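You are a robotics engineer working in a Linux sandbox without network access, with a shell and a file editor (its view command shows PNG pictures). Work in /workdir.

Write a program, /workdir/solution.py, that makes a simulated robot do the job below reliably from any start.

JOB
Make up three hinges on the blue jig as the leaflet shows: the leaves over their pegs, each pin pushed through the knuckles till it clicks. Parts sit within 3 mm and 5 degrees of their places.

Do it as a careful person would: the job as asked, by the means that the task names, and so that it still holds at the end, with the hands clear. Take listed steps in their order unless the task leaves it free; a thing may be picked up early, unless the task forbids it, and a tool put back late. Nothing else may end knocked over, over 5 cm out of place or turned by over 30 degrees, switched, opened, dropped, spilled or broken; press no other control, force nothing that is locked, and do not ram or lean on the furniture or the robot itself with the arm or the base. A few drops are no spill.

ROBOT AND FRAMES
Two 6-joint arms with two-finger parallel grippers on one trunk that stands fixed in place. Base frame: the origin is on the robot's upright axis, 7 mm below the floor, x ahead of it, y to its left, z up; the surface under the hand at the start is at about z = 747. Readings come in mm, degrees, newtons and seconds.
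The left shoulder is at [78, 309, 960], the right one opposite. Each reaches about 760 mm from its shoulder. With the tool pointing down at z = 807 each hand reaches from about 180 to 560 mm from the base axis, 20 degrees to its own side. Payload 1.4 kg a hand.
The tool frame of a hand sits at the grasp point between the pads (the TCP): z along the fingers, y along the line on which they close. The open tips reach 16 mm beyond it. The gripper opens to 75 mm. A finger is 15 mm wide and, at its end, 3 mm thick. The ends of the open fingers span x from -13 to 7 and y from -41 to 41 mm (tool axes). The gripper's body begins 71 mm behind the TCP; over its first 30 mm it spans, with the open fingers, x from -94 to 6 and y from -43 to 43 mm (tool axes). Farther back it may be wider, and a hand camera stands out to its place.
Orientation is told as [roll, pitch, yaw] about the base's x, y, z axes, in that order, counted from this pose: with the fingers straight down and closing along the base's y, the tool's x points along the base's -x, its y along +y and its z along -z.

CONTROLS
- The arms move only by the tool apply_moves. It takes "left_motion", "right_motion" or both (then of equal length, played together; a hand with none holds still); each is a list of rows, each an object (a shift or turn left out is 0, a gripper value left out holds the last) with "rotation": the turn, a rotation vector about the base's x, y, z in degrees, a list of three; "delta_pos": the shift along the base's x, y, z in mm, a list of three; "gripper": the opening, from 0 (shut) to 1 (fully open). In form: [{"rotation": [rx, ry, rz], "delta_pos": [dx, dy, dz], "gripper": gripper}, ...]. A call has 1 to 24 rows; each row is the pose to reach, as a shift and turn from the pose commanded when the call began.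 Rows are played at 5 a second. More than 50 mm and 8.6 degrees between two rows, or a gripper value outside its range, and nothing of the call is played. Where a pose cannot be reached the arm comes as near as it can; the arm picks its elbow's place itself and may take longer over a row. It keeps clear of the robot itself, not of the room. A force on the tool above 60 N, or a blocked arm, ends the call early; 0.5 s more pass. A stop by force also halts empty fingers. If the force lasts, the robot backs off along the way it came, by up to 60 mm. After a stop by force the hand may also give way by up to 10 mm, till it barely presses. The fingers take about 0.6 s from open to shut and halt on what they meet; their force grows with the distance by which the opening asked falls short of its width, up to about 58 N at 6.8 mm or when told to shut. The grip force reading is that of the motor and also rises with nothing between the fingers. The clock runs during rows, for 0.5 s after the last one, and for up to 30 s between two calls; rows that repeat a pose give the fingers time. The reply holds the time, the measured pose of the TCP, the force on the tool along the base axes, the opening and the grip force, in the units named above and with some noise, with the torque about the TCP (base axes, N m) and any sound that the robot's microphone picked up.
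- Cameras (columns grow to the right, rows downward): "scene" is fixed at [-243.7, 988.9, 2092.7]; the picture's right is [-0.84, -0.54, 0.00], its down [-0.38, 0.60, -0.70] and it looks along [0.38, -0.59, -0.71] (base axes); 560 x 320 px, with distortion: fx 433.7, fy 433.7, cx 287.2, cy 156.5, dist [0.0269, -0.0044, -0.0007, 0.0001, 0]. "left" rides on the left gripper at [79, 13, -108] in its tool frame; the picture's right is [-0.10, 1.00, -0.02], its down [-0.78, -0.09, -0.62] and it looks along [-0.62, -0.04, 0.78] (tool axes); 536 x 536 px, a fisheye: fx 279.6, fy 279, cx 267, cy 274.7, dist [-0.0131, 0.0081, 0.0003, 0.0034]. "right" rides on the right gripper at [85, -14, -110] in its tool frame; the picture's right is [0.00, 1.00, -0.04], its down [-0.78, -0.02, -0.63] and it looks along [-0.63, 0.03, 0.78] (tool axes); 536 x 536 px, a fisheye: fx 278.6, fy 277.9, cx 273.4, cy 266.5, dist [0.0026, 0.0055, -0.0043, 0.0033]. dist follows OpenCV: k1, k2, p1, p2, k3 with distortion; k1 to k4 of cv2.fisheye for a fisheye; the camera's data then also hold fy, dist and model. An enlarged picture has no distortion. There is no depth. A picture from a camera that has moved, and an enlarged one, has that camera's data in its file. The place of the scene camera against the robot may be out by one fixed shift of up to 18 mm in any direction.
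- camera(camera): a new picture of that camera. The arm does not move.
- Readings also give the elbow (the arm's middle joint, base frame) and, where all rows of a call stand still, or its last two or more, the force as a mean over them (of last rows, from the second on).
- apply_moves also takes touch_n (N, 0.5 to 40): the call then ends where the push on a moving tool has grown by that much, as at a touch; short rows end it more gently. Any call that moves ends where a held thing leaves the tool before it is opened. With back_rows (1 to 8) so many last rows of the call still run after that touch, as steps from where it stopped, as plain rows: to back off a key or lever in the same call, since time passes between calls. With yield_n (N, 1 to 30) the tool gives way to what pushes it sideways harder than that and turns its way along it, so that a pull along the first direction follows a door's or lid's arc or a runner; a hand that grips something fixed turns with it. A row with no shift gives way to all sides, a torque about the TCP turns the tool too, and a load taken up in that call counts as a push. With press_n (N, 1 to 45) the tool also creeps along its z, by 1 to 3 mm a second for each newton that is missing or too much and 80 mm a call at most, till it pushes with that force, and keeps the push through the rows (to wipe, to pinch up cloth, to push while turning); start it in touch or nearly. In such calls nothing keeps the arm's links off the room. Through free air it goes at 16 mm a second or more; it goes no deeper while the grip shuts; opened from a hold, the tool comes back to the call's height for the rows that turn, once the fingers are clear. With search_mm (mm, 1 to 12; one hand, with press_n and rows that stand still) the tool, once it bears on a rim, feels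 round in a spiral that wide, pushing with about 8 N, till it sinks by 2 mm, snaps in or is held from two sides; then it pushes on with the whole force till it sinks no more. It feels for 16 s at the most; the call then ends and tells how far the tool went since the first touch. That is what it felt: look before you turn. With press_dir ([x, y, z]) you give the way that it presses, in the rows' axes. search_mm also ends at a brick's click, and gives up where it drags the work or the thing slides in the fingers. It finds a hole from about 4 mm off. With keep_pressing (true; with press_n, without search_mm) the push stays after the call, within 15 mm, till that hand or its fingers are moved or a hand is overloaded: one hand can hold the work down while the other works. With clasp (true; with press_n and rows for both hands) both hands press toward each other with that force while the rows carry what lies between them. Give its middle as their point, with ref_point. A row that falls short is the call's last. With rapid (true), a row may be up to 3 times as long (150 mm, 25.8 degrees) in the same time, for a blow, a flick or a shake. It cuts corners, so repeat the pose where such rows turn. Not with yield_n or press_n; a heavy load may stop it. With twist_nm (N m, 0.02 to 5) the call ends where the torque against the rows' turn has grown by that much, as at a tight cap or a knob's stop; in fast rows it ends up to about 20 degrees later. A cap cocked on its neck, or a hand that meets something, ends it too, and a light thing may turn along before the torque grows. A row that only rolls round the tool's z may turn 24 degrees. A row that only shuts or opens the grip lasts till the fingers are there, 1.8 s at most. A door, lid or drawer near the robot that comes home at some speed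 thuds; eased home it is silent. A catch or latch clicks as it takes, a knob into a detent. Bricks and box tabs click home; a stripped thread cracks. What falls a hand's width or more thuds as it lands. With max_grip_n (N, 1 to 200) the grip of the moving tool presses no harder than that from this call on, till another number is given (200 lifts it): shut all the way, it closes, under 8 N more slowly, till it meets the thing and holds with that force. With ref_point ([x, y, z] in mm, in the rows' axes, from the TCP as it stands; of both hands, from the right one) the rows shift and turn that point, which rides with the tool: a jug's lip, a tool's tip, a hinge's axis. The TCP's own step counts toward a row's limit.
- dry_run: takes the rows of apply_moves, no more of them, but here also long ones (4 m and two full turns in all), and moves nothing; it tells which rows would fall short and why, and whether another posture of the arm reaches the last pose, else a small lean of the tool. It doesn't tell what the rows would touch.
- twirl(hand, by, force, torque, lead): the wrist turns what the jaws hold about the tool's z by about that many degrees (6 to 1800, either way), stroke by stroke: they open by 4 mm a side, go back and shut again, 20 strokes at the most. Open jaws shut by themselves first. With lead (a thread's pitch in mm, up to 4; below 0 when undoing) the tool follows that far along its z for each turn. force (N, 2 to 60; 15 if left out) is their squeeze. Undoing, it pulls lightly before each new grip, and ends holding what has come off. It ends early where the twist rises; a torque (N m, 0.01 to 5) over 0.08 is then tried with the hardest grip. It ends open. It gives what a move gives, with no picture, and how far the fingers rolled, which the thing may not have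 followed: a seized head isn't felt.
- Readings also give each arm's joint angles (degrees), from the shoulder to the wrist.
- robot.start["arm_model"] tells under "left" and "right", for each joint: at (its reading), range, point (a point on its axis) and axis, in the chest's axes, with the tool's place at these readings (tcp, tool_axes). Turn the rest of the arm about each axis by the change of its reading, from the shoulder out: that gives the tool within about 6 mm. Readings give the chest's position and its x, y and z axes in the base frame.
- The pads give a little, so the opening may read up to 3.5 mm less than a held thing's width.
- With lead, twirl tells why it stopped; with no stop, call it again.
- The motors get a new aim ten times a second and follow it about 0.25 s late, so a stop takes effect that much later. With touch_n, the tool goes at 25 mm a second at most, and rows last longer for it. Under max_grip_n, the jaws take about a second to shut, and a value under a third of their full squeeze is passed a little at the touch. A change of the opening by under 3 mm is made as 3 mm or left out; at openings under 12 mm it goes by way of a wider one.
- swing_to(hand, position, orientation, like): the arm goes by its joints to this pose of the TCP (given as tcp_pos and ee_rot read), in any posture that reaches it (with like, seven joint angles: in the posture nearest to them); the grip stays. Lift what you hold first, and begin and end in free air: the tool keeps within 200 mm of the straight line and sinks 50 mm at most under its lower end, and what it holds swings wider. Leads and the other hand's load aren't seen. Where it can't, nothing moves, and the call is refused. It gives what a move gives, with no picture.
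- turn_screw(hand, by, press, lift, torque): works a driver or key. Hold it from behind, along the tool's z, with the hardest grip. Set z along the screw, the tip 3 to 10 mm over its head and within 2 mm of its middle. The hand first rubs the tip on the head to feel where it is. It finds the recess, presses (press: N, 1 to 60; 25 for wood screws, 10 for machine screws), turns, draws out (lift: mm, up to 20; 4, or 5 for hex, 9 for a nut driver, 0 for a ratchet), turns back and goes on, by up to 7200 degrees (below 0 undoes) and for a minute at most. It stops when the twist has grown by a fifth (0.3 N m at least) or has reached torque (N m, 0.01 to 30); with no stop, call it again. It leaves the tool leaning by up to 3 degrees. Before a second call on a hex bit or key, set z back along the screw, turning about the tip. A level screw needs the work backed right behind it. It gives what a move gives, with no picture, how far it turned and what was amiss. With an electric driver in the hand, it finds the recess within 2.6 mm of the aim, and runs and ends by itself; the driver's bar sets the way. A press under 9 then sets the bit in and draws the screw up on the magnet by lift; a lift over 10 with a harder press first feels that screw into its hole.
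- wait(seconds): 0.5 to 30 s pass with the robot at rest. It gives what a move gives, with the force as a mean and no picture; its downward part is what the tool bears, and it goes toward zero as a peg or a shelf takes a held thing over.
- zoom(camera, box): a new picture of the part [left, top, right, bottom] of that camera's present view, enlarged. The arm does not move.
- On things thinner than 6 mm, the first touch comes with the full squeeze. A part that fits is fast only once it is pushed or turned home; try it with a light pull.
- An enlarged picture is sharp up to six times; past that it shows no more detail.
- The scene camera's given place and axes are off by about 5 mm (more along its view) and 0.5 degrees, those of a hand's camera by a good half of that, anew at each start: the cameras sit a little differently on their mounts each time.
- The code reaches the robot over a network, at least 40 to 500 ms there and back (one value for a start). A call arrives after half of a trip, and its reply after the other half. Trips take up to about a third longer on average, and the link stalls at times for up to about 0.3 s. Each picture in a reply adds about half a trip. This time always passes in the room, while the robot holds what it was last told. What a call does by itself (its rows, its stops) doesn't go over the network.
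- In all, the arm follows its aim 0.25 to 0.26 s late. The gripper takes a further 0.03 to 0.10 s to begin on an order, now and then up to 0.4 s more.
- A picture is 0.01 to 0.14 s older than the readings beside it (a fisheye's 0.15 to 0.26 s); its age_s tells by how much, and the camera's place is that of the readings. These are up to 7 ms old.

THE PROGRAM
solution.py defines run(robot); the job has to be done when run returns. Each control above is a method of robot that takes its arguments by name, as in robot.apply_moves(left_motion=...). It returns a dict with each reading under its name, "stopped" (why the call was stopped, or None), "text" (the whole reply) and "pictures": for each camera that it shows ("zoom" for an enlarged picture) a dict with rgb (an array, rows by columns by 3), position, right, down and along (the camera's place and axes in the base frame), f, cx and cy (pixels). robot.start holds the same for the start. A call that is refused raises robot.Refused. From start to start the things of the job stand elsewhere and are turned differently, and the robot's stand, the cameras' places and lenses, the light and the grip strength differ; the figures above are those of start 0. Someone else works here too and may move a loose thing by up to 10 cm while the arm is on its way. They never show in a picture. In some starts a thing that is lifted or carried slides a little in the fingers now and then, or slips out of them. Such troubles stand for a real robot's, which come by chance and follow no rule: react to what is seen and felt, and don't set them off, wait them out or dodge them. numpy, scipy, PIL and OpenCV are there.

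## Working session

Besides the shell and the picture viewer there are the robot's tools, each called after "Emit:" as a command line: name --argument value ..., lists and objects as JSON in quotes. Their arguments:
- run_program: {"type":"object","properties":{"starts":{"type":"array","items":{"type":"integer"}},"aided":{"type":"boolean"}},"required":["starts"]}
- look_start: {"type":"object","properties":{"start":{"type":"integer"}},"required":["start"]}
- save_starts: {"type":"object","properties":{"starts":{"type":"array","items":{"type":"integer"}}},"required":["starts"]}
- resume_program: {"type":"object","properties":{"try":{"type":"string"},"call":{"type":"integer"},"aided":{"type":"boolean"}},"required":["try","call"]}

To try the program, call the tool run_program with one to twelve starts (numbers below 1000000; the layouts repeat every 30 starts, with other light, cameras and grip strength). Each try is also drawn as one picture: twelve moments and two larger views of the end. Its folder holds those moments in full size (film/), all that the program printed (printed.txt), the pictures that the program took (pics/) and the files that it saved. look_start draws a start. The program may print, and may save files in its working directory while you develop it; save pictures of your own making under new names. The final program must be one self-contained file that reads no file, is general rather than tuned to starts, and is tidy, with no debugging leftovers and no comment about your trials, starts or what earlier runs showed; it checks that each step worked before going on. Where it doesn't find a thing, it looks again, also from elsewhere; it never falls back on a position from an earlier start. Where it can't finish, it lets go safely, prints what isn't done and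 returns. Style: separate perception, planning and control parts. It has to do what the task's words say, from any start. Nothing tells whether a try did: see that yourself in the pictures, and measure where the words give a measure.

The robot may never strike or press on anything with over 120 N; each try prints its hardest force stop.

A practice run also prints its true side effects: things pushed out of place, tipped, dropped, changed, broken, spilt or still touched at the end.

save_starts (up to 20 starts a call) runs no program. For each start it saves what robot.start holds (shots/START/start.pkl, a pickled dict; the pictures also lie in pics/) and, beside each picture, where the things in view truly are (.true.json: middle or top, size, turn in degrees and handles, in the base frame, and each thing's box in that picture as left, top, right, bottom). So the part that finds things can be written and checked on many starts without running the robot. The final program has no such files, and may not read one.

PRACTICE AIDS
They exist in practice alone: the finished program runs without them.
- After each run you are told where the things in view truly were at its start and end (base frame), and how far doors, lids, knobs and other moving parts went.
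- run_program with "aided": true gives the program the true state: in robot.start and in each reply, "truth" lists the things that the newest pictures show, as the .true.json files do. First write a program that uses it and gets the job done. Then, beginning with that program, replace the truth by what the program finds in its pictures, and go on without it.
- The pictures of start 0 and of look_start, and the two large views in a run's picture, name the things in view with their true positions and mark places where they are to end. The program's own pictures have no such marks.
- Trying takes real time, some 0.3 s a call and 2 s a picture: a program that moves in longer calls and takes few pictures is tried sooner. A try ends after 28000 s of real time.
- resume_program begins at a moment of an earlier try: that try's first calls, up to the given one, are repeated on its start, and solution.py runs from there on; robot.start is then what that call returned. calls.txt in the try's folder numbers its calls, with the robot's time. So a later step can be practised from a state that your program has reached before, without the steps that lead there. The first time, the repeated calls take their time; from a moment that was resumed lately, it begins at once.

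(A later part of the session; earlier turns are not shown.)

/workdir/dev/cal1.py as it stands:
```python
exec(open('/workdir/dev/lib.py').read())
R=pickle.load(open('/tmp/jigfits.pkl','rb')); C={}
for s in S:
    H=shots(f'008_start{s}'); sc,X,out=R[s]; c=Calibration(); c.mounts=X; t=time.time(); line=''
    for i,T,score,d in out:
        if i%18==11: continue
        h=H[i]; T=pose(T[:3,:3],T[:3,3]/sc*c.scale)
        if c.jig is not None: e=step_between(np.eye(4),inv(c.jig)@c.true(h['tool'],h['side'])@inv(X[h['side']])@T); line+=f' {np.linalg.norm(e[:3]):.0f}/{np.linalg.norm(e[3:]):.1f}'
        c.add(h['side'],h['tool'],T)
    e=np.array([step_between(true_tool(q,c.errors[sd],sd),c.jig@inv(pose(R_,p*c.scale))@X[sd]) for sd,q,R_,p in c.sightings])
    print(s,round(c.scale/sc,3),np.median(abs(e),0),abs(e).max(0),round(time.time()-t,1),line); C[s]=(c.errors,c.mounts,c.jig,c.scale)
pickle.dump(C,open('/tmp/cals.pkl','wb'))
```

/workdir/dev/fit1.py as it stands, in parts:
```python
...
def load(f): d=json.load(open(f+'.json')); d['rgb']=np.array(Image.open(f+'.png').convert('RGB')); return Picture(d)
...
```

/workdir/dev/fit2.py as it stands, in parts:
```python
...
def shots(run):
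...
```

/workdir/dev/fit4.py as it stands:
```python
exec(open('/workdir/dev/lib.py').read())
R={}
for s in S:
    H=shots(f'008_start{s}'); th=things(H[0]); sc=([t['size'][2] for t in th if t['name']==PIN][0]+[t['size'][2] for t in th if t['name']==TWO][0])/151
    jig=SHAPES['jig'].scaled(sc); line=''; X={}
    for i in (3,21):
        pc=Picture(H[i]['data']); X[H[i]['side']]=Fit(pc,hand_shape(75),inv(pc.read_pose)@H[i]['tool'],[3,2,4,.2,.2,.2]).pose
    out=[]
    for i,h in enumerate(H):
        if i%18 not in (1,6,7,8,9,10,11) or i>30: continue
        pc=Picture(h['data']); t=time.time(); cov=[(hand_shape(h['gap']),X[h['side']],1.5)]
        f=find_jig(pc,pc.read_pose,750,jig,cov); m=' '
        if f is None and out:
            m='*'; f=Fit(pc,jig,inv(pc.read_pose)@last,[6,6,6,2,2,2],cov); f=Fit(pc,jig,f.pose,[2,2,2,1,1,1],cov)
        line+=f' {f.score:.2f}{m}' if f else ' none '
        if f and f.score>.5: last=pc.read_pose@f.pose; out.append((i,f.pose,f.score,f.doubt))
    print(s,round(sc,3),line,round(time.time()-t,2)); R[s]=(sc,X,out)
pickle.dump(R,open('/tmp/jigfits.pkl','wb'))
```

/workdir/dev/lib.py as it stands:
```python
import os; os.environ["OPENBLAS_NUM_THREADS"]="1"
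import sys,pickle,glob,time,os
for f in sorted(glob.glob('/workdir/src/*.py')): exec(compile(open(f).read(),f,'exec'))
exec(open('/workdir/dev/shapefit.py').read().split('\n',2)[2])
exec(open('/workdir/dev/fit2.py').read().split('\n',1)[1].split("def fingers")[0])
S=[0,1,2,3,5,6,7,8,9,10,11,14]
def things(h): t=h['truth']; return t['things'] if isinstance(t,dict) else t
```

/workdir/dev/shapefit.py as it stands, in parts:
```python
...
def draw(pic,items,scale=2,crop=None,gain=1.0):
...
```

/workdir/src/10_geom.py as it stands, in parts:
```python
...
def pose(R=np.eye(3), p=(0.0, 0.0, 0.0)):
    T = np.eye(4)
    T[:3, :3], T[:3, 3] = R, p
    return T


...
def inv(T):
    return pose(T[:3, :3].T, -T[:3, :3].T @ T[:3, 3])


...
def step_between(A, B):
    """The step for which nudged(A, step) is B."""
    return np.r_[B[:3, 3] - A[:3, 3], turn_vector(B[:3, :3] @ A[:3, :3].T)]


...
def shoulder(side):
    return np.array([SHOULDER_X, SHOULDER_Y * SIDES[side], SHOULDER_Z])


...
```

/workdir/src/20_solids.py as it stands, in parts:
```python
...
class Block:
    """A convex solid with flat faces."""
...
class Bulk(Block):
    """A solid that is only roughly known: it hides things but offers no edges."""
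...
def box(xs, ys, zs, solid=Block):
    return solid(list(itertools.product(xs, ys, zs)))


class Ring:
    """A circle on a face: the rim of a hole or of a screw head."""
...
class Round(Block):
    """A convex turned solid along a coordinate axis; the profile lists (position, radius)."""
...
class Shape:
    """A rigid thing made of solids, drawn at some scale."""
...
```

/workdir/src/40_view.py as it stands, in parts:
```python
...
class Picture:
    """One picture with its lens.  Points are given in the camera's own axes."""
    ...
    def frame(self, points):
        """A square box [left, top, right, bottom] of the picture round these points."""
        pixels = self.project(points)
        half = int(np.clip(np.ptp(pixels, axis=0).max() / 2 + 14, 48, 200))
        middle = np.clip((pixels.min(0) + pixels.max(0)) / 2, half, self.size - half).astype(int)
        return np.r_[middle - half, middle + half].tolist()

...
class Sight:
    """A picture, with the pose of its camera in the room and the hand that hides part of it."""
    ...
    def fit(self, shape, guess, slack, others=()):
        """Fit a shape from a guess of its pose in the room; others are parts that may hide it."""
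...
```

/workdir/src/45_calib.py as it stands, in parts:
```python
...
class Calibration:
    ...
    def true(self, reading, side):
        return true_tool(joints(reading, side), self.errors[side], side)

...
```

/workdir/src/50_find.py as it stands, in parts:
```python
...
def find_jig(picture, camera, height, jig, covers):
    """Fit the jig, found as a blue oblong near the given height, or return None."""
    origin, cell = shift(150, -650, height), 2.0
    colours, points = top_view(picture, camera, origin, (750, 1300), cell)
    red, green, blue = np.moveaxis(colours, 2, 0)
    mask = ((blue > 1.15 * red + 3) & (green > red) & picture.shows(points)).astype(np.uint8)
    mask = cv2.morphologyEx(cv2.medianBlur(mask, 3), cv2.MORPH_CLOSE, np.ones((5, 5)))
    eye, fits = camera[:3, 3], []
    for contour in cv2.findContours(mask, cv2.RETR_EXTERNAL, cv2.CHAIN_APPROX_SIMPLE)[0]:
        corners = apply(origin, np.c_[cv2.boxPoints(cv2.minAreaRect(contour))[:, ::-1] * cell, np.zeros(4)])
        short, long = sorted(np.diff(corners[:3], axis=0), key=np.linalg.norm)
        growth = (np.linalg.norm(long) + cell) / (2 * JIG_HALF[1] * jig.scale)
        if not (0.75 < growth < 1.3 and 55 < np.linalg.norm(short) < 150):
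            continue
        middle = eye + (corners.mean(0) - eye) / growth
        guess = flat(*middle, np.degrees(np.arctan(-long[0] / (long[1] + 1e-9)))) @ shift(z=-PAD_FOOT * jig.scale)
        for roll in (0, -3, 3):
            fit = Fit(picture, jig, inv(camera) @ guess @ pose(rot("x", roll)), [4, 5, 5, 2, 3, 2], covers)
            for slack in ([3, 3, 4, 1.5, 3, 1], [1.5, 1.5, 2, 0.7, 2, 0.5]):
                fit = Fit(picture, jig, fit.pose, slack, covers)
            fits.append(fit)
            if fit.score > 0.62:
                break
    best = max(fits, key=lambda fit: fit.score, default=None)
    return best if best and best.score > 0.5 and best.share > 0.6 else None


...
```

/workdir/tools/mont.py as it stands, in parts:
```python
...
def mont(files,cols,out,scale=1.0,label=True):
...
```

View /tmp/m.png

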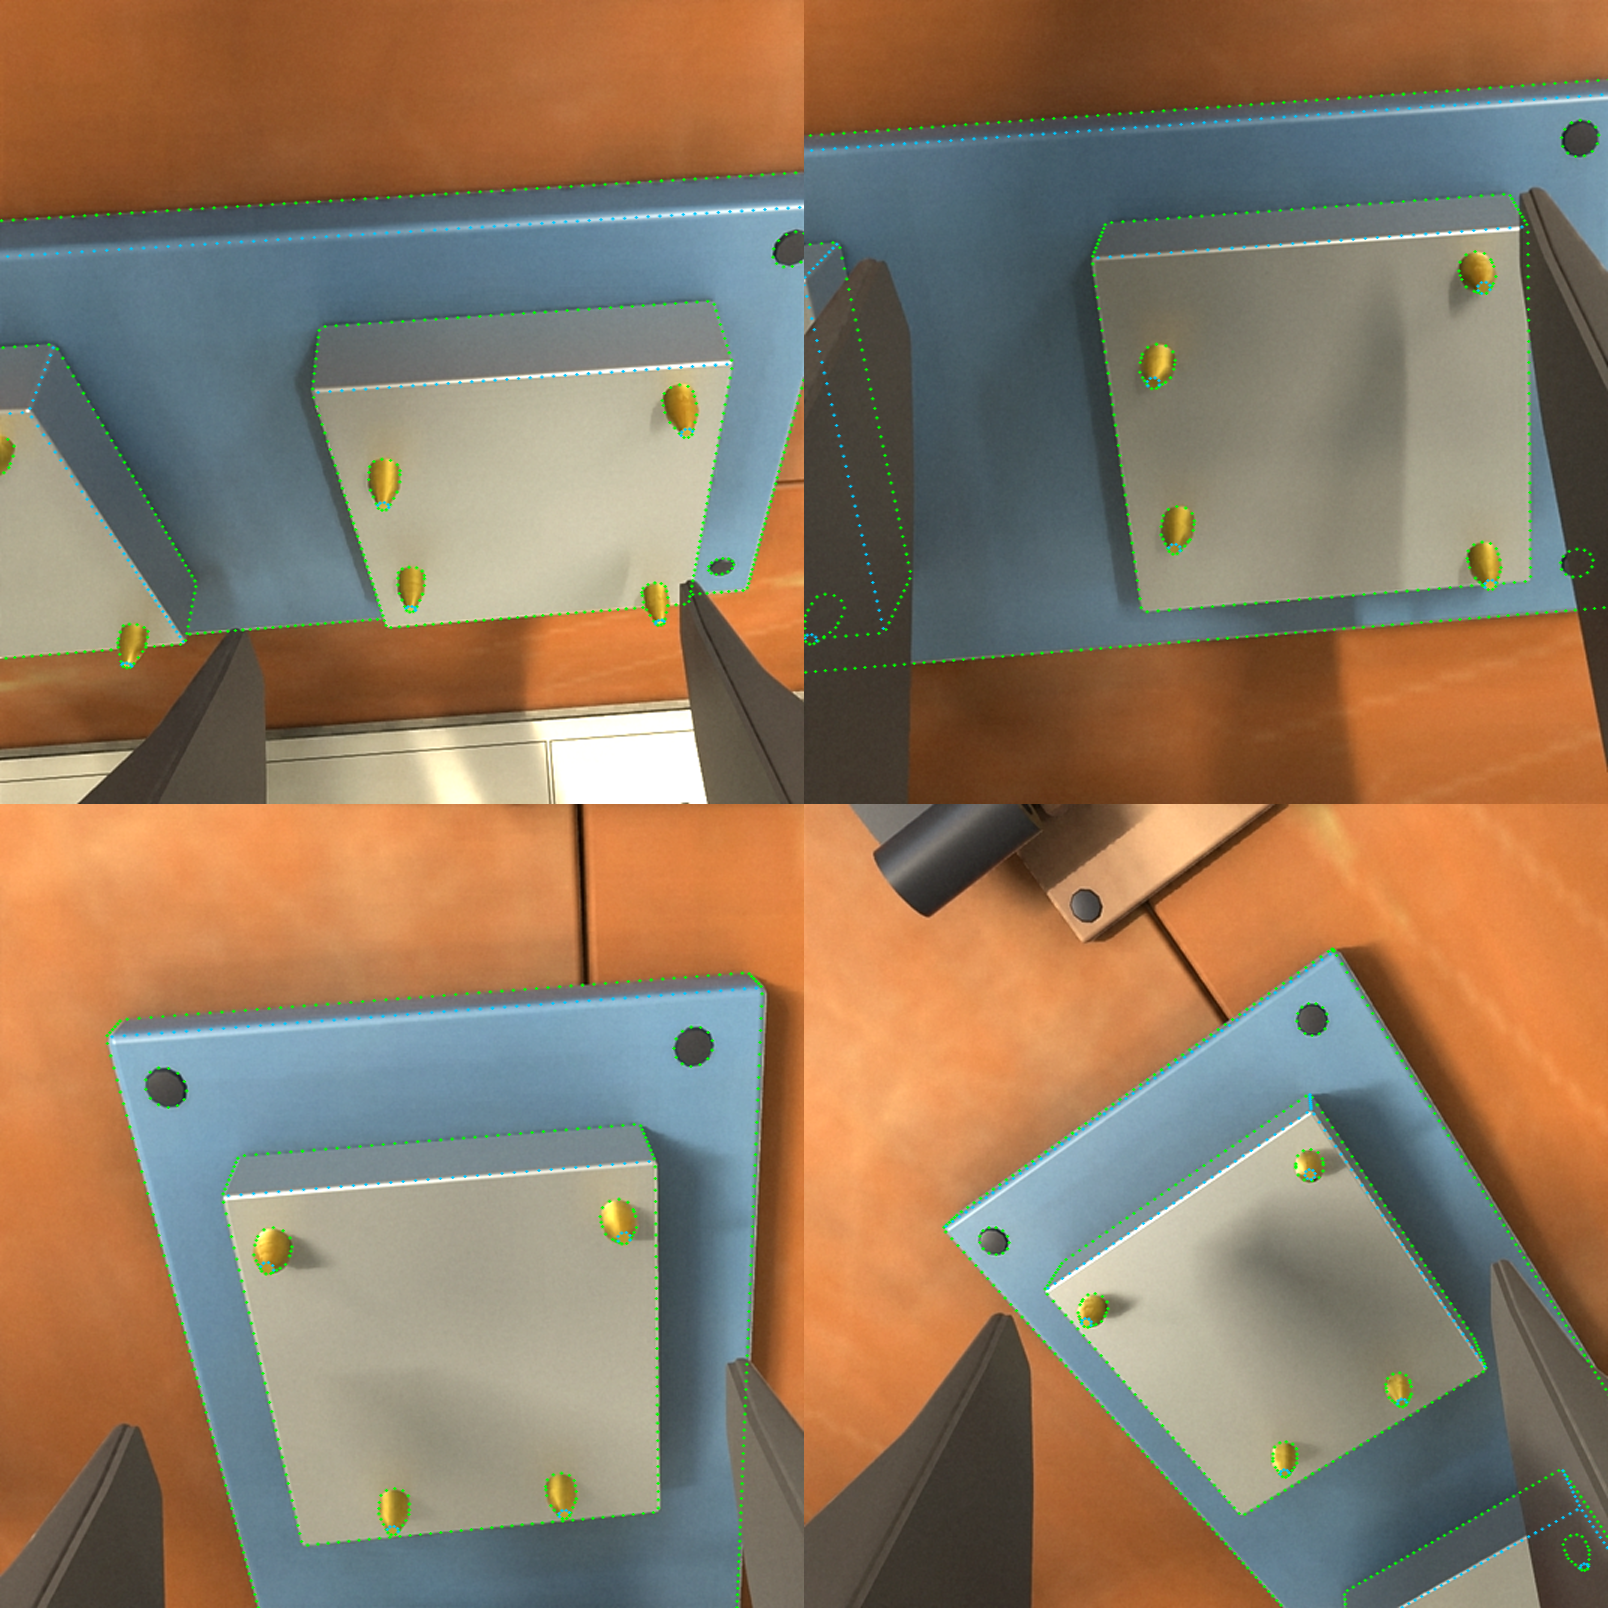

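```bash
cd /workdir && cat > src/30_parts.py <<'E'
# ======================================================================================
# Geometry: the parts, at nominal size.  A leaf's origin lies under the middle of the hinge
# axis, which is x; the jig's lies on its middle pad; a pin's lies on its shoulder.
# ======================================================================================

TWO, ONE, PIN = "two-knuckle leaf", "one-knuckle leaf", "hinge pin"

LEAF_HALF, PLATE_INNER, PLATE_OUTER, PLATE = 35.0, 6.12, 34.94, 2.33
KNUCKLE, BORE, HOLE, PEG_Y, PEG_HEIGHT = 5.49, 3.11, 2.48, 22.05, 7.5
PLATE_SIDE = {TWO: 1.0, ONE: -1.0}
PEG_X = {TWO: 23.0, ONE: 12.88}
KNUCKLE_SPANS = {TWO: [(-LEAF_HALF, -12.48), (12.48, LEAF_HALF)], ONE: [(-11.62, 11.62)]}
HEAD, HEAD_LENGTH, PIN_LENGTH = 5.47, 12.2, 68.8
PIN_SHANK = [(0.0, 2.69), (66.1, 2.69), (PIN_LENGTH, 1.4)]
PIN_HEAD = [(-HEAD_LENGTH, 3.67), (-9.55, HEAD), (0.0, HEAD)]
STATION_Y = (96.55, 0.0, -96.55)
JIG_X, JIG_HALF, PAD_FOOT, TABLE = (-42.0, 45.05), 143.05, -14.6, -23.55
FINGER_END, FINGER_FRONT, FINGER_BACK, FULL_GAP = 15.15, 5.5, -6.0, 75.0


def leaf_solids(kind, y=0.0):
    side = PLATE_SIDE[kind]
    solids = [box((-LEAF_HALF, LEAF_HALF), (y + side * PLATE_INNER, y + side * PLATE_OUTER), (0, PLATE))]
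    solids += [Ring((x, y + side * PEG_Y, PLATE), 2, HOLE) for x in (-PEG_X[kind], PEG_X[kind])]
    for span in KNUCKLE_SPANS[kind]:
        solids.append(Round((0, y, KNUCKLE), 0, [(x, KNUCKLE) for x in span]))
        solids.append(box((span[0] - 0.2, span[1] + 0.2), (y + side, y + side * 6.4), (-0.2, PLATE + 0.2), Bulk))
        solids += [Ring((x, y, KNUCKLE), 0, BORE) for x in span]
    return solids


def jig_solids():
    solids = [box(JIG_X, (-JIG_HALF, JIG_HALF), (TABLE, PAD_FOOT))]
    solids += [Ring((x, y, PAD_FOOT + 0.15), 2, 2.68) for x in (-35.8, 35.8) for y in (-136.05, 136.05)]
    for y in STATION_Y:
        solids.append(box((-28.3, 28.2), (y - 29.2, y + 29.2), (PAD_FOOT, 0)))
        solids += [Round((sign * PEG_X[kind], y + PLATE_SIDE[kind] * PEG_Y, 0), 2,
                         [(0, 2.26), (3.0, 2.26), (PEG_HEIGHT, 0.81)])
                   for kind in (TWO, ONE) for sign in (-1, 1)]
    return solids


def hand_shape(gap):
    """The fingers and the gripper's body in the tool frame."""
    def finger(side, *levels):
        return [(x, side * (gap / 2 + y), z) for z, xs, ys in levels for x in xs for y in ys]

    solids = [box((-94, 7), (-50, 50), (-110, -52), Bulk), box((-80, -10), (-32, 32), (-260, -100), Bulk)]
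    for side in (-1, 1):
        solids.append(Block(finger(side, (FINGER_END, (FINGER_BACK, FINGER_FRONT), (0.16, 2.92)),
                                   (-10.0, (-27.8, 5.2), (0.3, 7.6)))))
        solids.append(Bulk(finger(side, (-9.5, (-28.5, 6), (-0.2, 8)), (-56, (-75, 7), (0, 32)))))
    return Shape(solids, 0.6)


JIG = Shape(jig_solids(), 2.0)
HINGE = Shape(leaf_solids(TWO) + leaf_solids(ONE), 1.2)
SHAPES = {TWO: Shape(leaf_solids(TWO), 1.2), ONE: Shape(leaf_solids(ONE), 1.2),
          PIN: Shape([Round((0, 0, 0), 0, PIN_SHANK), Round((0, 0, 0), 0, PIN_HEAD)], 0.8)}


class Part:
    """A leaf or a pin, and where it was last seen."""

    def __init__(self, kind, T):
        self.kind, self.pose = kind, T


E
sed -i 's/JIG_HALF\[1\]/JIG_HALF/' src/50_find.py; sed -i "s/SHAPES\['jig'\]/JIG/" dev/*.py
python dev/fit4.py; python dev/cal1.py; python dev/find3.py | head -24
```

```text
0 1.013  0.57  0.64  0.67  0.72* 0.73  0.68  0.65* 0.63  0.63  0.62  0.71* 0.70  0.69  0.56* 0.49
1 1.053  0.63  0.73  0.69* 0.72* 0.73* 0.70  0.58* 0.77  0.76  0.65  0.75  0.76  0.74  0.62* 0.55
2 1.04  0.56  0.60  0.62* 0.61  0.63  0.63  0.52  0.67  0.74  0.66* 0.73  0.74  0.73  0.57  0.44
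3 1.026  0.60  0.64  0.60  0.66* 0.64* 0.65  0.53* 0.55* 0.68  0.62* 0.70* 0.71  0.70  0.57* 0.91
5 1.113  0.69  0.77  0.73* 0.74* 0.75* 0.76  0.66* 0.62* 0.64  0.59* 0.62* 0.66* 0.64* 0.52* 0.52
6 1.046  0.65  0.71  0.70* 0.77* 0.76* 0.75  0.67* 0.73  0.75  0.71* 0.71* 0.72  0.70  0.57* 0.92
7 1.073  0.54  0.76  0.68  0.74* 0.74* 0.73  0.61* 0.76  0.74  0.73* 0.72* 0.76* 0.73  0.65* 0.49
8 1.106  0.72  0.80  0.76* 0.75  0.73  0.76  0.67  0.17* 0.75  0.72  0.72* 0.74* 0.76  0.68* 0.14
9 1.086  0.63  0.73  0.67* 0.71* 0.71  0.68  0.62* 0.69  0.63  0.64* 0.66  0.67  0.67  0.48* 0.52
10 1.046  0.57  0.64  0.62* 0.69* 0.66  0.65  0.54  0.78  0.77  0.71* 0.73  0.74  0.76  0.61* 0.51
11 1.04  0.65  0.68  0.68* 0.75* 0.76* 0.74  0.68* 0.57* 0.54  0.61* 0.71* 0.70* 0.72  0.53* 0.51
14 1.013  none  0.74  0.68* 0.70* 0.74  0.73  0.59* 0.66  0.73  0.63* 0.76* 0.74  0.72  0.60* 0.14
0 0.998 [0.24 0.4  0.37 0.1  0.15 0.04] [1.22 1.   4.   0.68 0.34 0.27] 3.7  5/0.3 1/0.3 2/0.4 0/0.2 3/0.4 22/5.2 2/0.2 4/0.9 4/0.3 2/0.3 4/0.4
1 0.998 [0.51 0.96 1.   0.13 0.05 0.17] [2.55 2.92 2.95 0.65 0.97 0.39] 4.8  7/1.5 10/0.8 5/0.4 3/0.3 9/0.9 18/3.1 4/0.6 6/1.8 2/0.4 2/0.4 2/0.2
2 0.996 [0.19 0.36 0.29 0.06 0.08 0.08] [2.95 1.08 1.76 0.67 0.99 0.38] 2.7  5/0.5 6/0.2 1/0.4 1/0.2 1/0.2 8/1.0 2/0.4 3/1.4 2/0.4 1/0.3 2/0.1
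3 0.999 [0.3  0.52 0.45 0.09 0.16 0.06] [17.54  3.58 11.61  0.64  2.04  1.33] 3.9  2/0.8 1/0.4 2/0.3 1/0.2 1/0.3 13/3.5 19/2.7 8/2.2 4/0.4 1/0.3 3/0.3
5 1.002 [0.18 0.29 0.44 0.15 0.11 0.09] [1.07 1.42 2.11 0.38 0.38 0.55] 3.1  11/0.8 2/0.7 2/0.3 1/0.4 1/0.4 21/0.9 5/0.7 2/0.4 5/0.5 1/0.5 3/0.7
6 1.007 [0.25 0.3  0.3  0.06 0.07 0.07] [0.56 0.76 1.   0.28 0.31 0.18] 2.4  1/0.3 1/0.3 3/0.4 1/0.1 2/0.3 16/2.2 2/0.3 1/0.3 3/0.4 1/0.4 2/0.3
7 0.995 [0.51 0.63 0.41 0.15 0.13 0.11] [22.66  2.83 14.88  1.08  1.46  0.59] 4.2  35/2.6 4/1.4 7/2.5 12/2.1 7/3.4 22/6.2 6/0.5 2/0.3 1/0.1 1/0.4 1/0.3
8 0.996 [0.22 0.58 0.5  0.1  0.11 0.06] [0.67 1.59 1.39 0.25 0.48 0.16] 2.5  3/0.5 8/0.4 2/0.3 1/0.1 2/0.3 22/1.9 2/0.2 5/0.6 2/0.6 4/0.2
9 1.0 [0.1  0.55 0.25 0.04 0.06 0.07] [0.56 1.63 0.75 0.15 0.22 0.19] 2.5  4/0.3 3/0.3 3/0.4 1/0.1 3/0.4 14/1.2 2/0.2 4/0.3 1/0.3 1/0.2 2/0.1
10 0.994 [0.34 0.86 0.39 0.12 0.15 0.1 ] [1.81 8.54 1.09 0.19 0.27 0.99] 3.3  5/1.1 6/0.6 3/0.6 4/0.5 12/1.2 18/3.3 2/0.3 3/0.4 3/0.3 1/0.5 2/0.3
11 0.999 [0.22 0.36 0.23 0.09 0.12 0.06] [13.64  1.48  6.34  1.22  4.04  0.35] 3.6  1/0.6 3/0.4 1/0.6 1/0.1 0/0.5 12/3.6 7/4.2 10/1.5 8/0.5 1/0.4 3/0.5
14 0.998 [0.42 0.43 0.38 0.1  0.08 0.09] [3.44 0.9  2.33 0.77 0.9  0.37] 2.4  4/0.3 6/1.2 1/0.4 3/0.4 13/3.2 3/0.5 4/1.4 2/0.3 1/0.5 1/0.3
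0 11 two-k [0.7  0.75 0.68] [-6.81 -1.08 -5.25] z -12.7 tilt [-0.64  0.78] false [0.37 0.29 0.31]
0 12 two-k [0.73 0.74 0.66] [-7.94 -2.3  -4.72] z -11.8 tilt [-0.25 -0.09] false [0.43 0.28]
0 13 two-k [0.77 0.76] [-8.19 -3.07 -4.74] z -12.2 tilt [ 0.43 -0.12] false [0.34]
0 14 two-k [0.85] [-8.22 -2.7  -4.87] z -12.3 tilt [0.13 0.  ] false [0.26]
0 15 two-k [0.74 0.74 0.6 ] [-7.57 -3.13 -5.55] z -12.9 tilt [-0.12 -0.1 ] false [0.35]
0 16 two-k [0.82] [-7.44 -2.78 -4.27] z -11.8 tilt [ 0.22 -0.2 ] false [0.37]
0 29 two-k [0.7  0.66 0.65] [-10.49  -1.49  -3.05] z -10.4 tilt [-0.04 -0.2 ] false []
0 30 two-k [0.64 0.71 0.69] [-10.38  -0.65  -4.25] z -11.6 tilt [0.13 0.87] false []
0 31 two-k [0.69 0.72 0.68] [-10.66  -0.72  -3.62] z -10.9 tilt [-0.03 -0.04] false []
0 32 two-k [0.8] [-10.45  -0.36  -3.78] z -11.1 tilt [0.03 0.39] false []
0 33 two-k [0.68 0.61 0.71] [-10.45  -0.55  -4.55] z -12.0 tilt [-0.05  0.57] false []
0 34 two-k [0.85] [-11.12  -0.97  -4.21] z -11.7 tilt [-0.03  0.38] false []
0 35 two-k [0.64] [-10.94  -0.27  -4.73] z -12.0 tilt [-0.01  0.48] false []
0 36 two-k [0.66] [-12.29  -1.2   -3.79] z -11.2 tilt [0.42 0.1 ] false []
0 36 hinge [0.59] [-7.58 -0.02 -6.19] z -8.4 tilt [-0.69  0.01] false [0.44 0.37 0.43 0.4  0.31]
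0 37 two-k [0.85] [-12.38  -0.71  -3.38] z -10.7 tilt [0.16 0.52] false []
0 37 hinge [0.8  0.78 0.43] [-4.32 -0.07 -3.61] z -5.4 tilt [ 0.08 -0.01] false [0.35 0.55 0.26]
1 11 two-k [0.65 0.64 0.69] [-7.46  2.72  1.58] z -10.8 tilt [-0.17 -0.24] false []
1 12 two-k [0.68 0.69 0.59] [-6.44  4.52  1.39] z -10.9 tilt [-0.49 -0.12] false [0.48]
1 13 two-k [0.71 0.65 0.61] [-6.66  2.85  0.38] z -12.0 tilt [-0.16 -0.32] false [0.35]
1 14 two-k [0.8] [-6.83  3.06  0.48] z -11.8 tilt [-0.1  -0.04] false [0.36]
1 15 two-k [0.71 0.73 0.68] [-8.06  2.57  0.17] z -12.1 tilt [ 0.05 -0.07] false [0.32]
1 16 two-k [0.83] [-8.    3.55 -0.15] z -12.5 tilt [ 0.11 -0.02] false []
1 29 two-k [0.7  0.77 0.76] [-5.87  3.39  0.79] z -11.5 tilt [ 0.25 -0.16] false []
```

```bash
cd /workdir && cat > /tmp/a.py <<'E'
exec(open('/workdir/dev/lib.py').read())
R=pickle.load(open('/tmp/jigfits.pkl','rb')); C=pickle.load(open('/tmp/cals.pkl','rb')); ims=[]
for s in S:
    H=shots(f'008_start{s}'); c=Calibration(); c.errors,c.mounts,c.jig,c.scale=C[s]; sc,X,out=R[s]
    for i,T,score,d in out:
        if i%18==11: continue
        h=H[i]; sd=h['side']; cam=c.true(h['tool'],sd)@inv(c.mounts[sd]); T=pose(T[:3,:3],T[:3,3]/sc*c.scale); e=step_between(np.eye(4),inv(c.jig)@cam@T)
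        if np.linalg.norm(e[3:5])>.9:
            v=Sight(Picture(h['data']),cam,(hand_shape(75),X[sd],1.5),c.scale); f=v.fit(JIG,c.jig,[2,2,2,.3,.3,.3]); f=v.fit(JIG,f.pose,[1,1,1,.5,.5,.5])
            print(s,i,round(score,2),e,d,'->',round(f.score,2),round(f.share,2),step_between(np.eye(4),inv(c.jig)@f.pose)); ims.append(draw(v.picture,[(Shape(JIG.solids,5,c.scale),T)],3,crop=750,gain=1.5))
mont(ims[:6],3,'/tmp/m.png',.8)
E
python /tmp/a.py
```

```text
1 25 0.65 [ 0.89  2.38 -1.29  0.83  0.82  0.36] [0.21 0.17 0.33 0.18 0.27 0.12] -> 0.65 0.72 [ 0.78  2.35 -1.28  0.72  0.66  0.28]
2 25 0.66 [ 0.8   0.55 -2.    0.52  1.08  0.38] [0.2  0.15 0.29 0.16 0.25 0.12] -> 0.67 0.74 [ 0.38  0.47 -1.86  0.36  0.66  0.22]
3 19 0.55 [ 5.68  5.51 -9.87  1.03  1.87  1.33] [0.54 0.49 0.63 0.27 0.36 0.24] -> 0.59 0.76 [-2.72 -2.17 -2.52 -0.49  0.07  0.03]
7 1 0.54 [ 15.45  -4.31 -10.84  -1.26   1.31  -0.59] [0.52 0.55 0.62 0.2  0.34 0.19] -> 0.63 0.9 [ 3.85  5.29 -1.53  0.12 -0.41  0.5 ]
11 24 0.54 [ 2.8  -2.07 -1.69 -0.2   4.22  0.17] [0.35 0.17 0.41 0.18 0.37 0.17] -> 0.58 0.97 [-0.98 -2.31 -1.03  0.02 -0.23  0.  ]
11 25 0.61 [ 0.61  0.8  -2.49  0.88  0.63  0.35] [0.21 0.19 0.32 0.17 0.28 0.12] -> 0.61 0.74 [ 0.62  0.85 -2.58  0.82  0.5   0.31]
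14 25 0.63 [ 1.33  1.45 -2.43  0.56  1.04  0.27] [0.2  0.17 0.33 0.19 0.27 0.12] -> 0.63 0.74 [ 1.3   1.5  -2.57  0.53  0.82  0.26]
```

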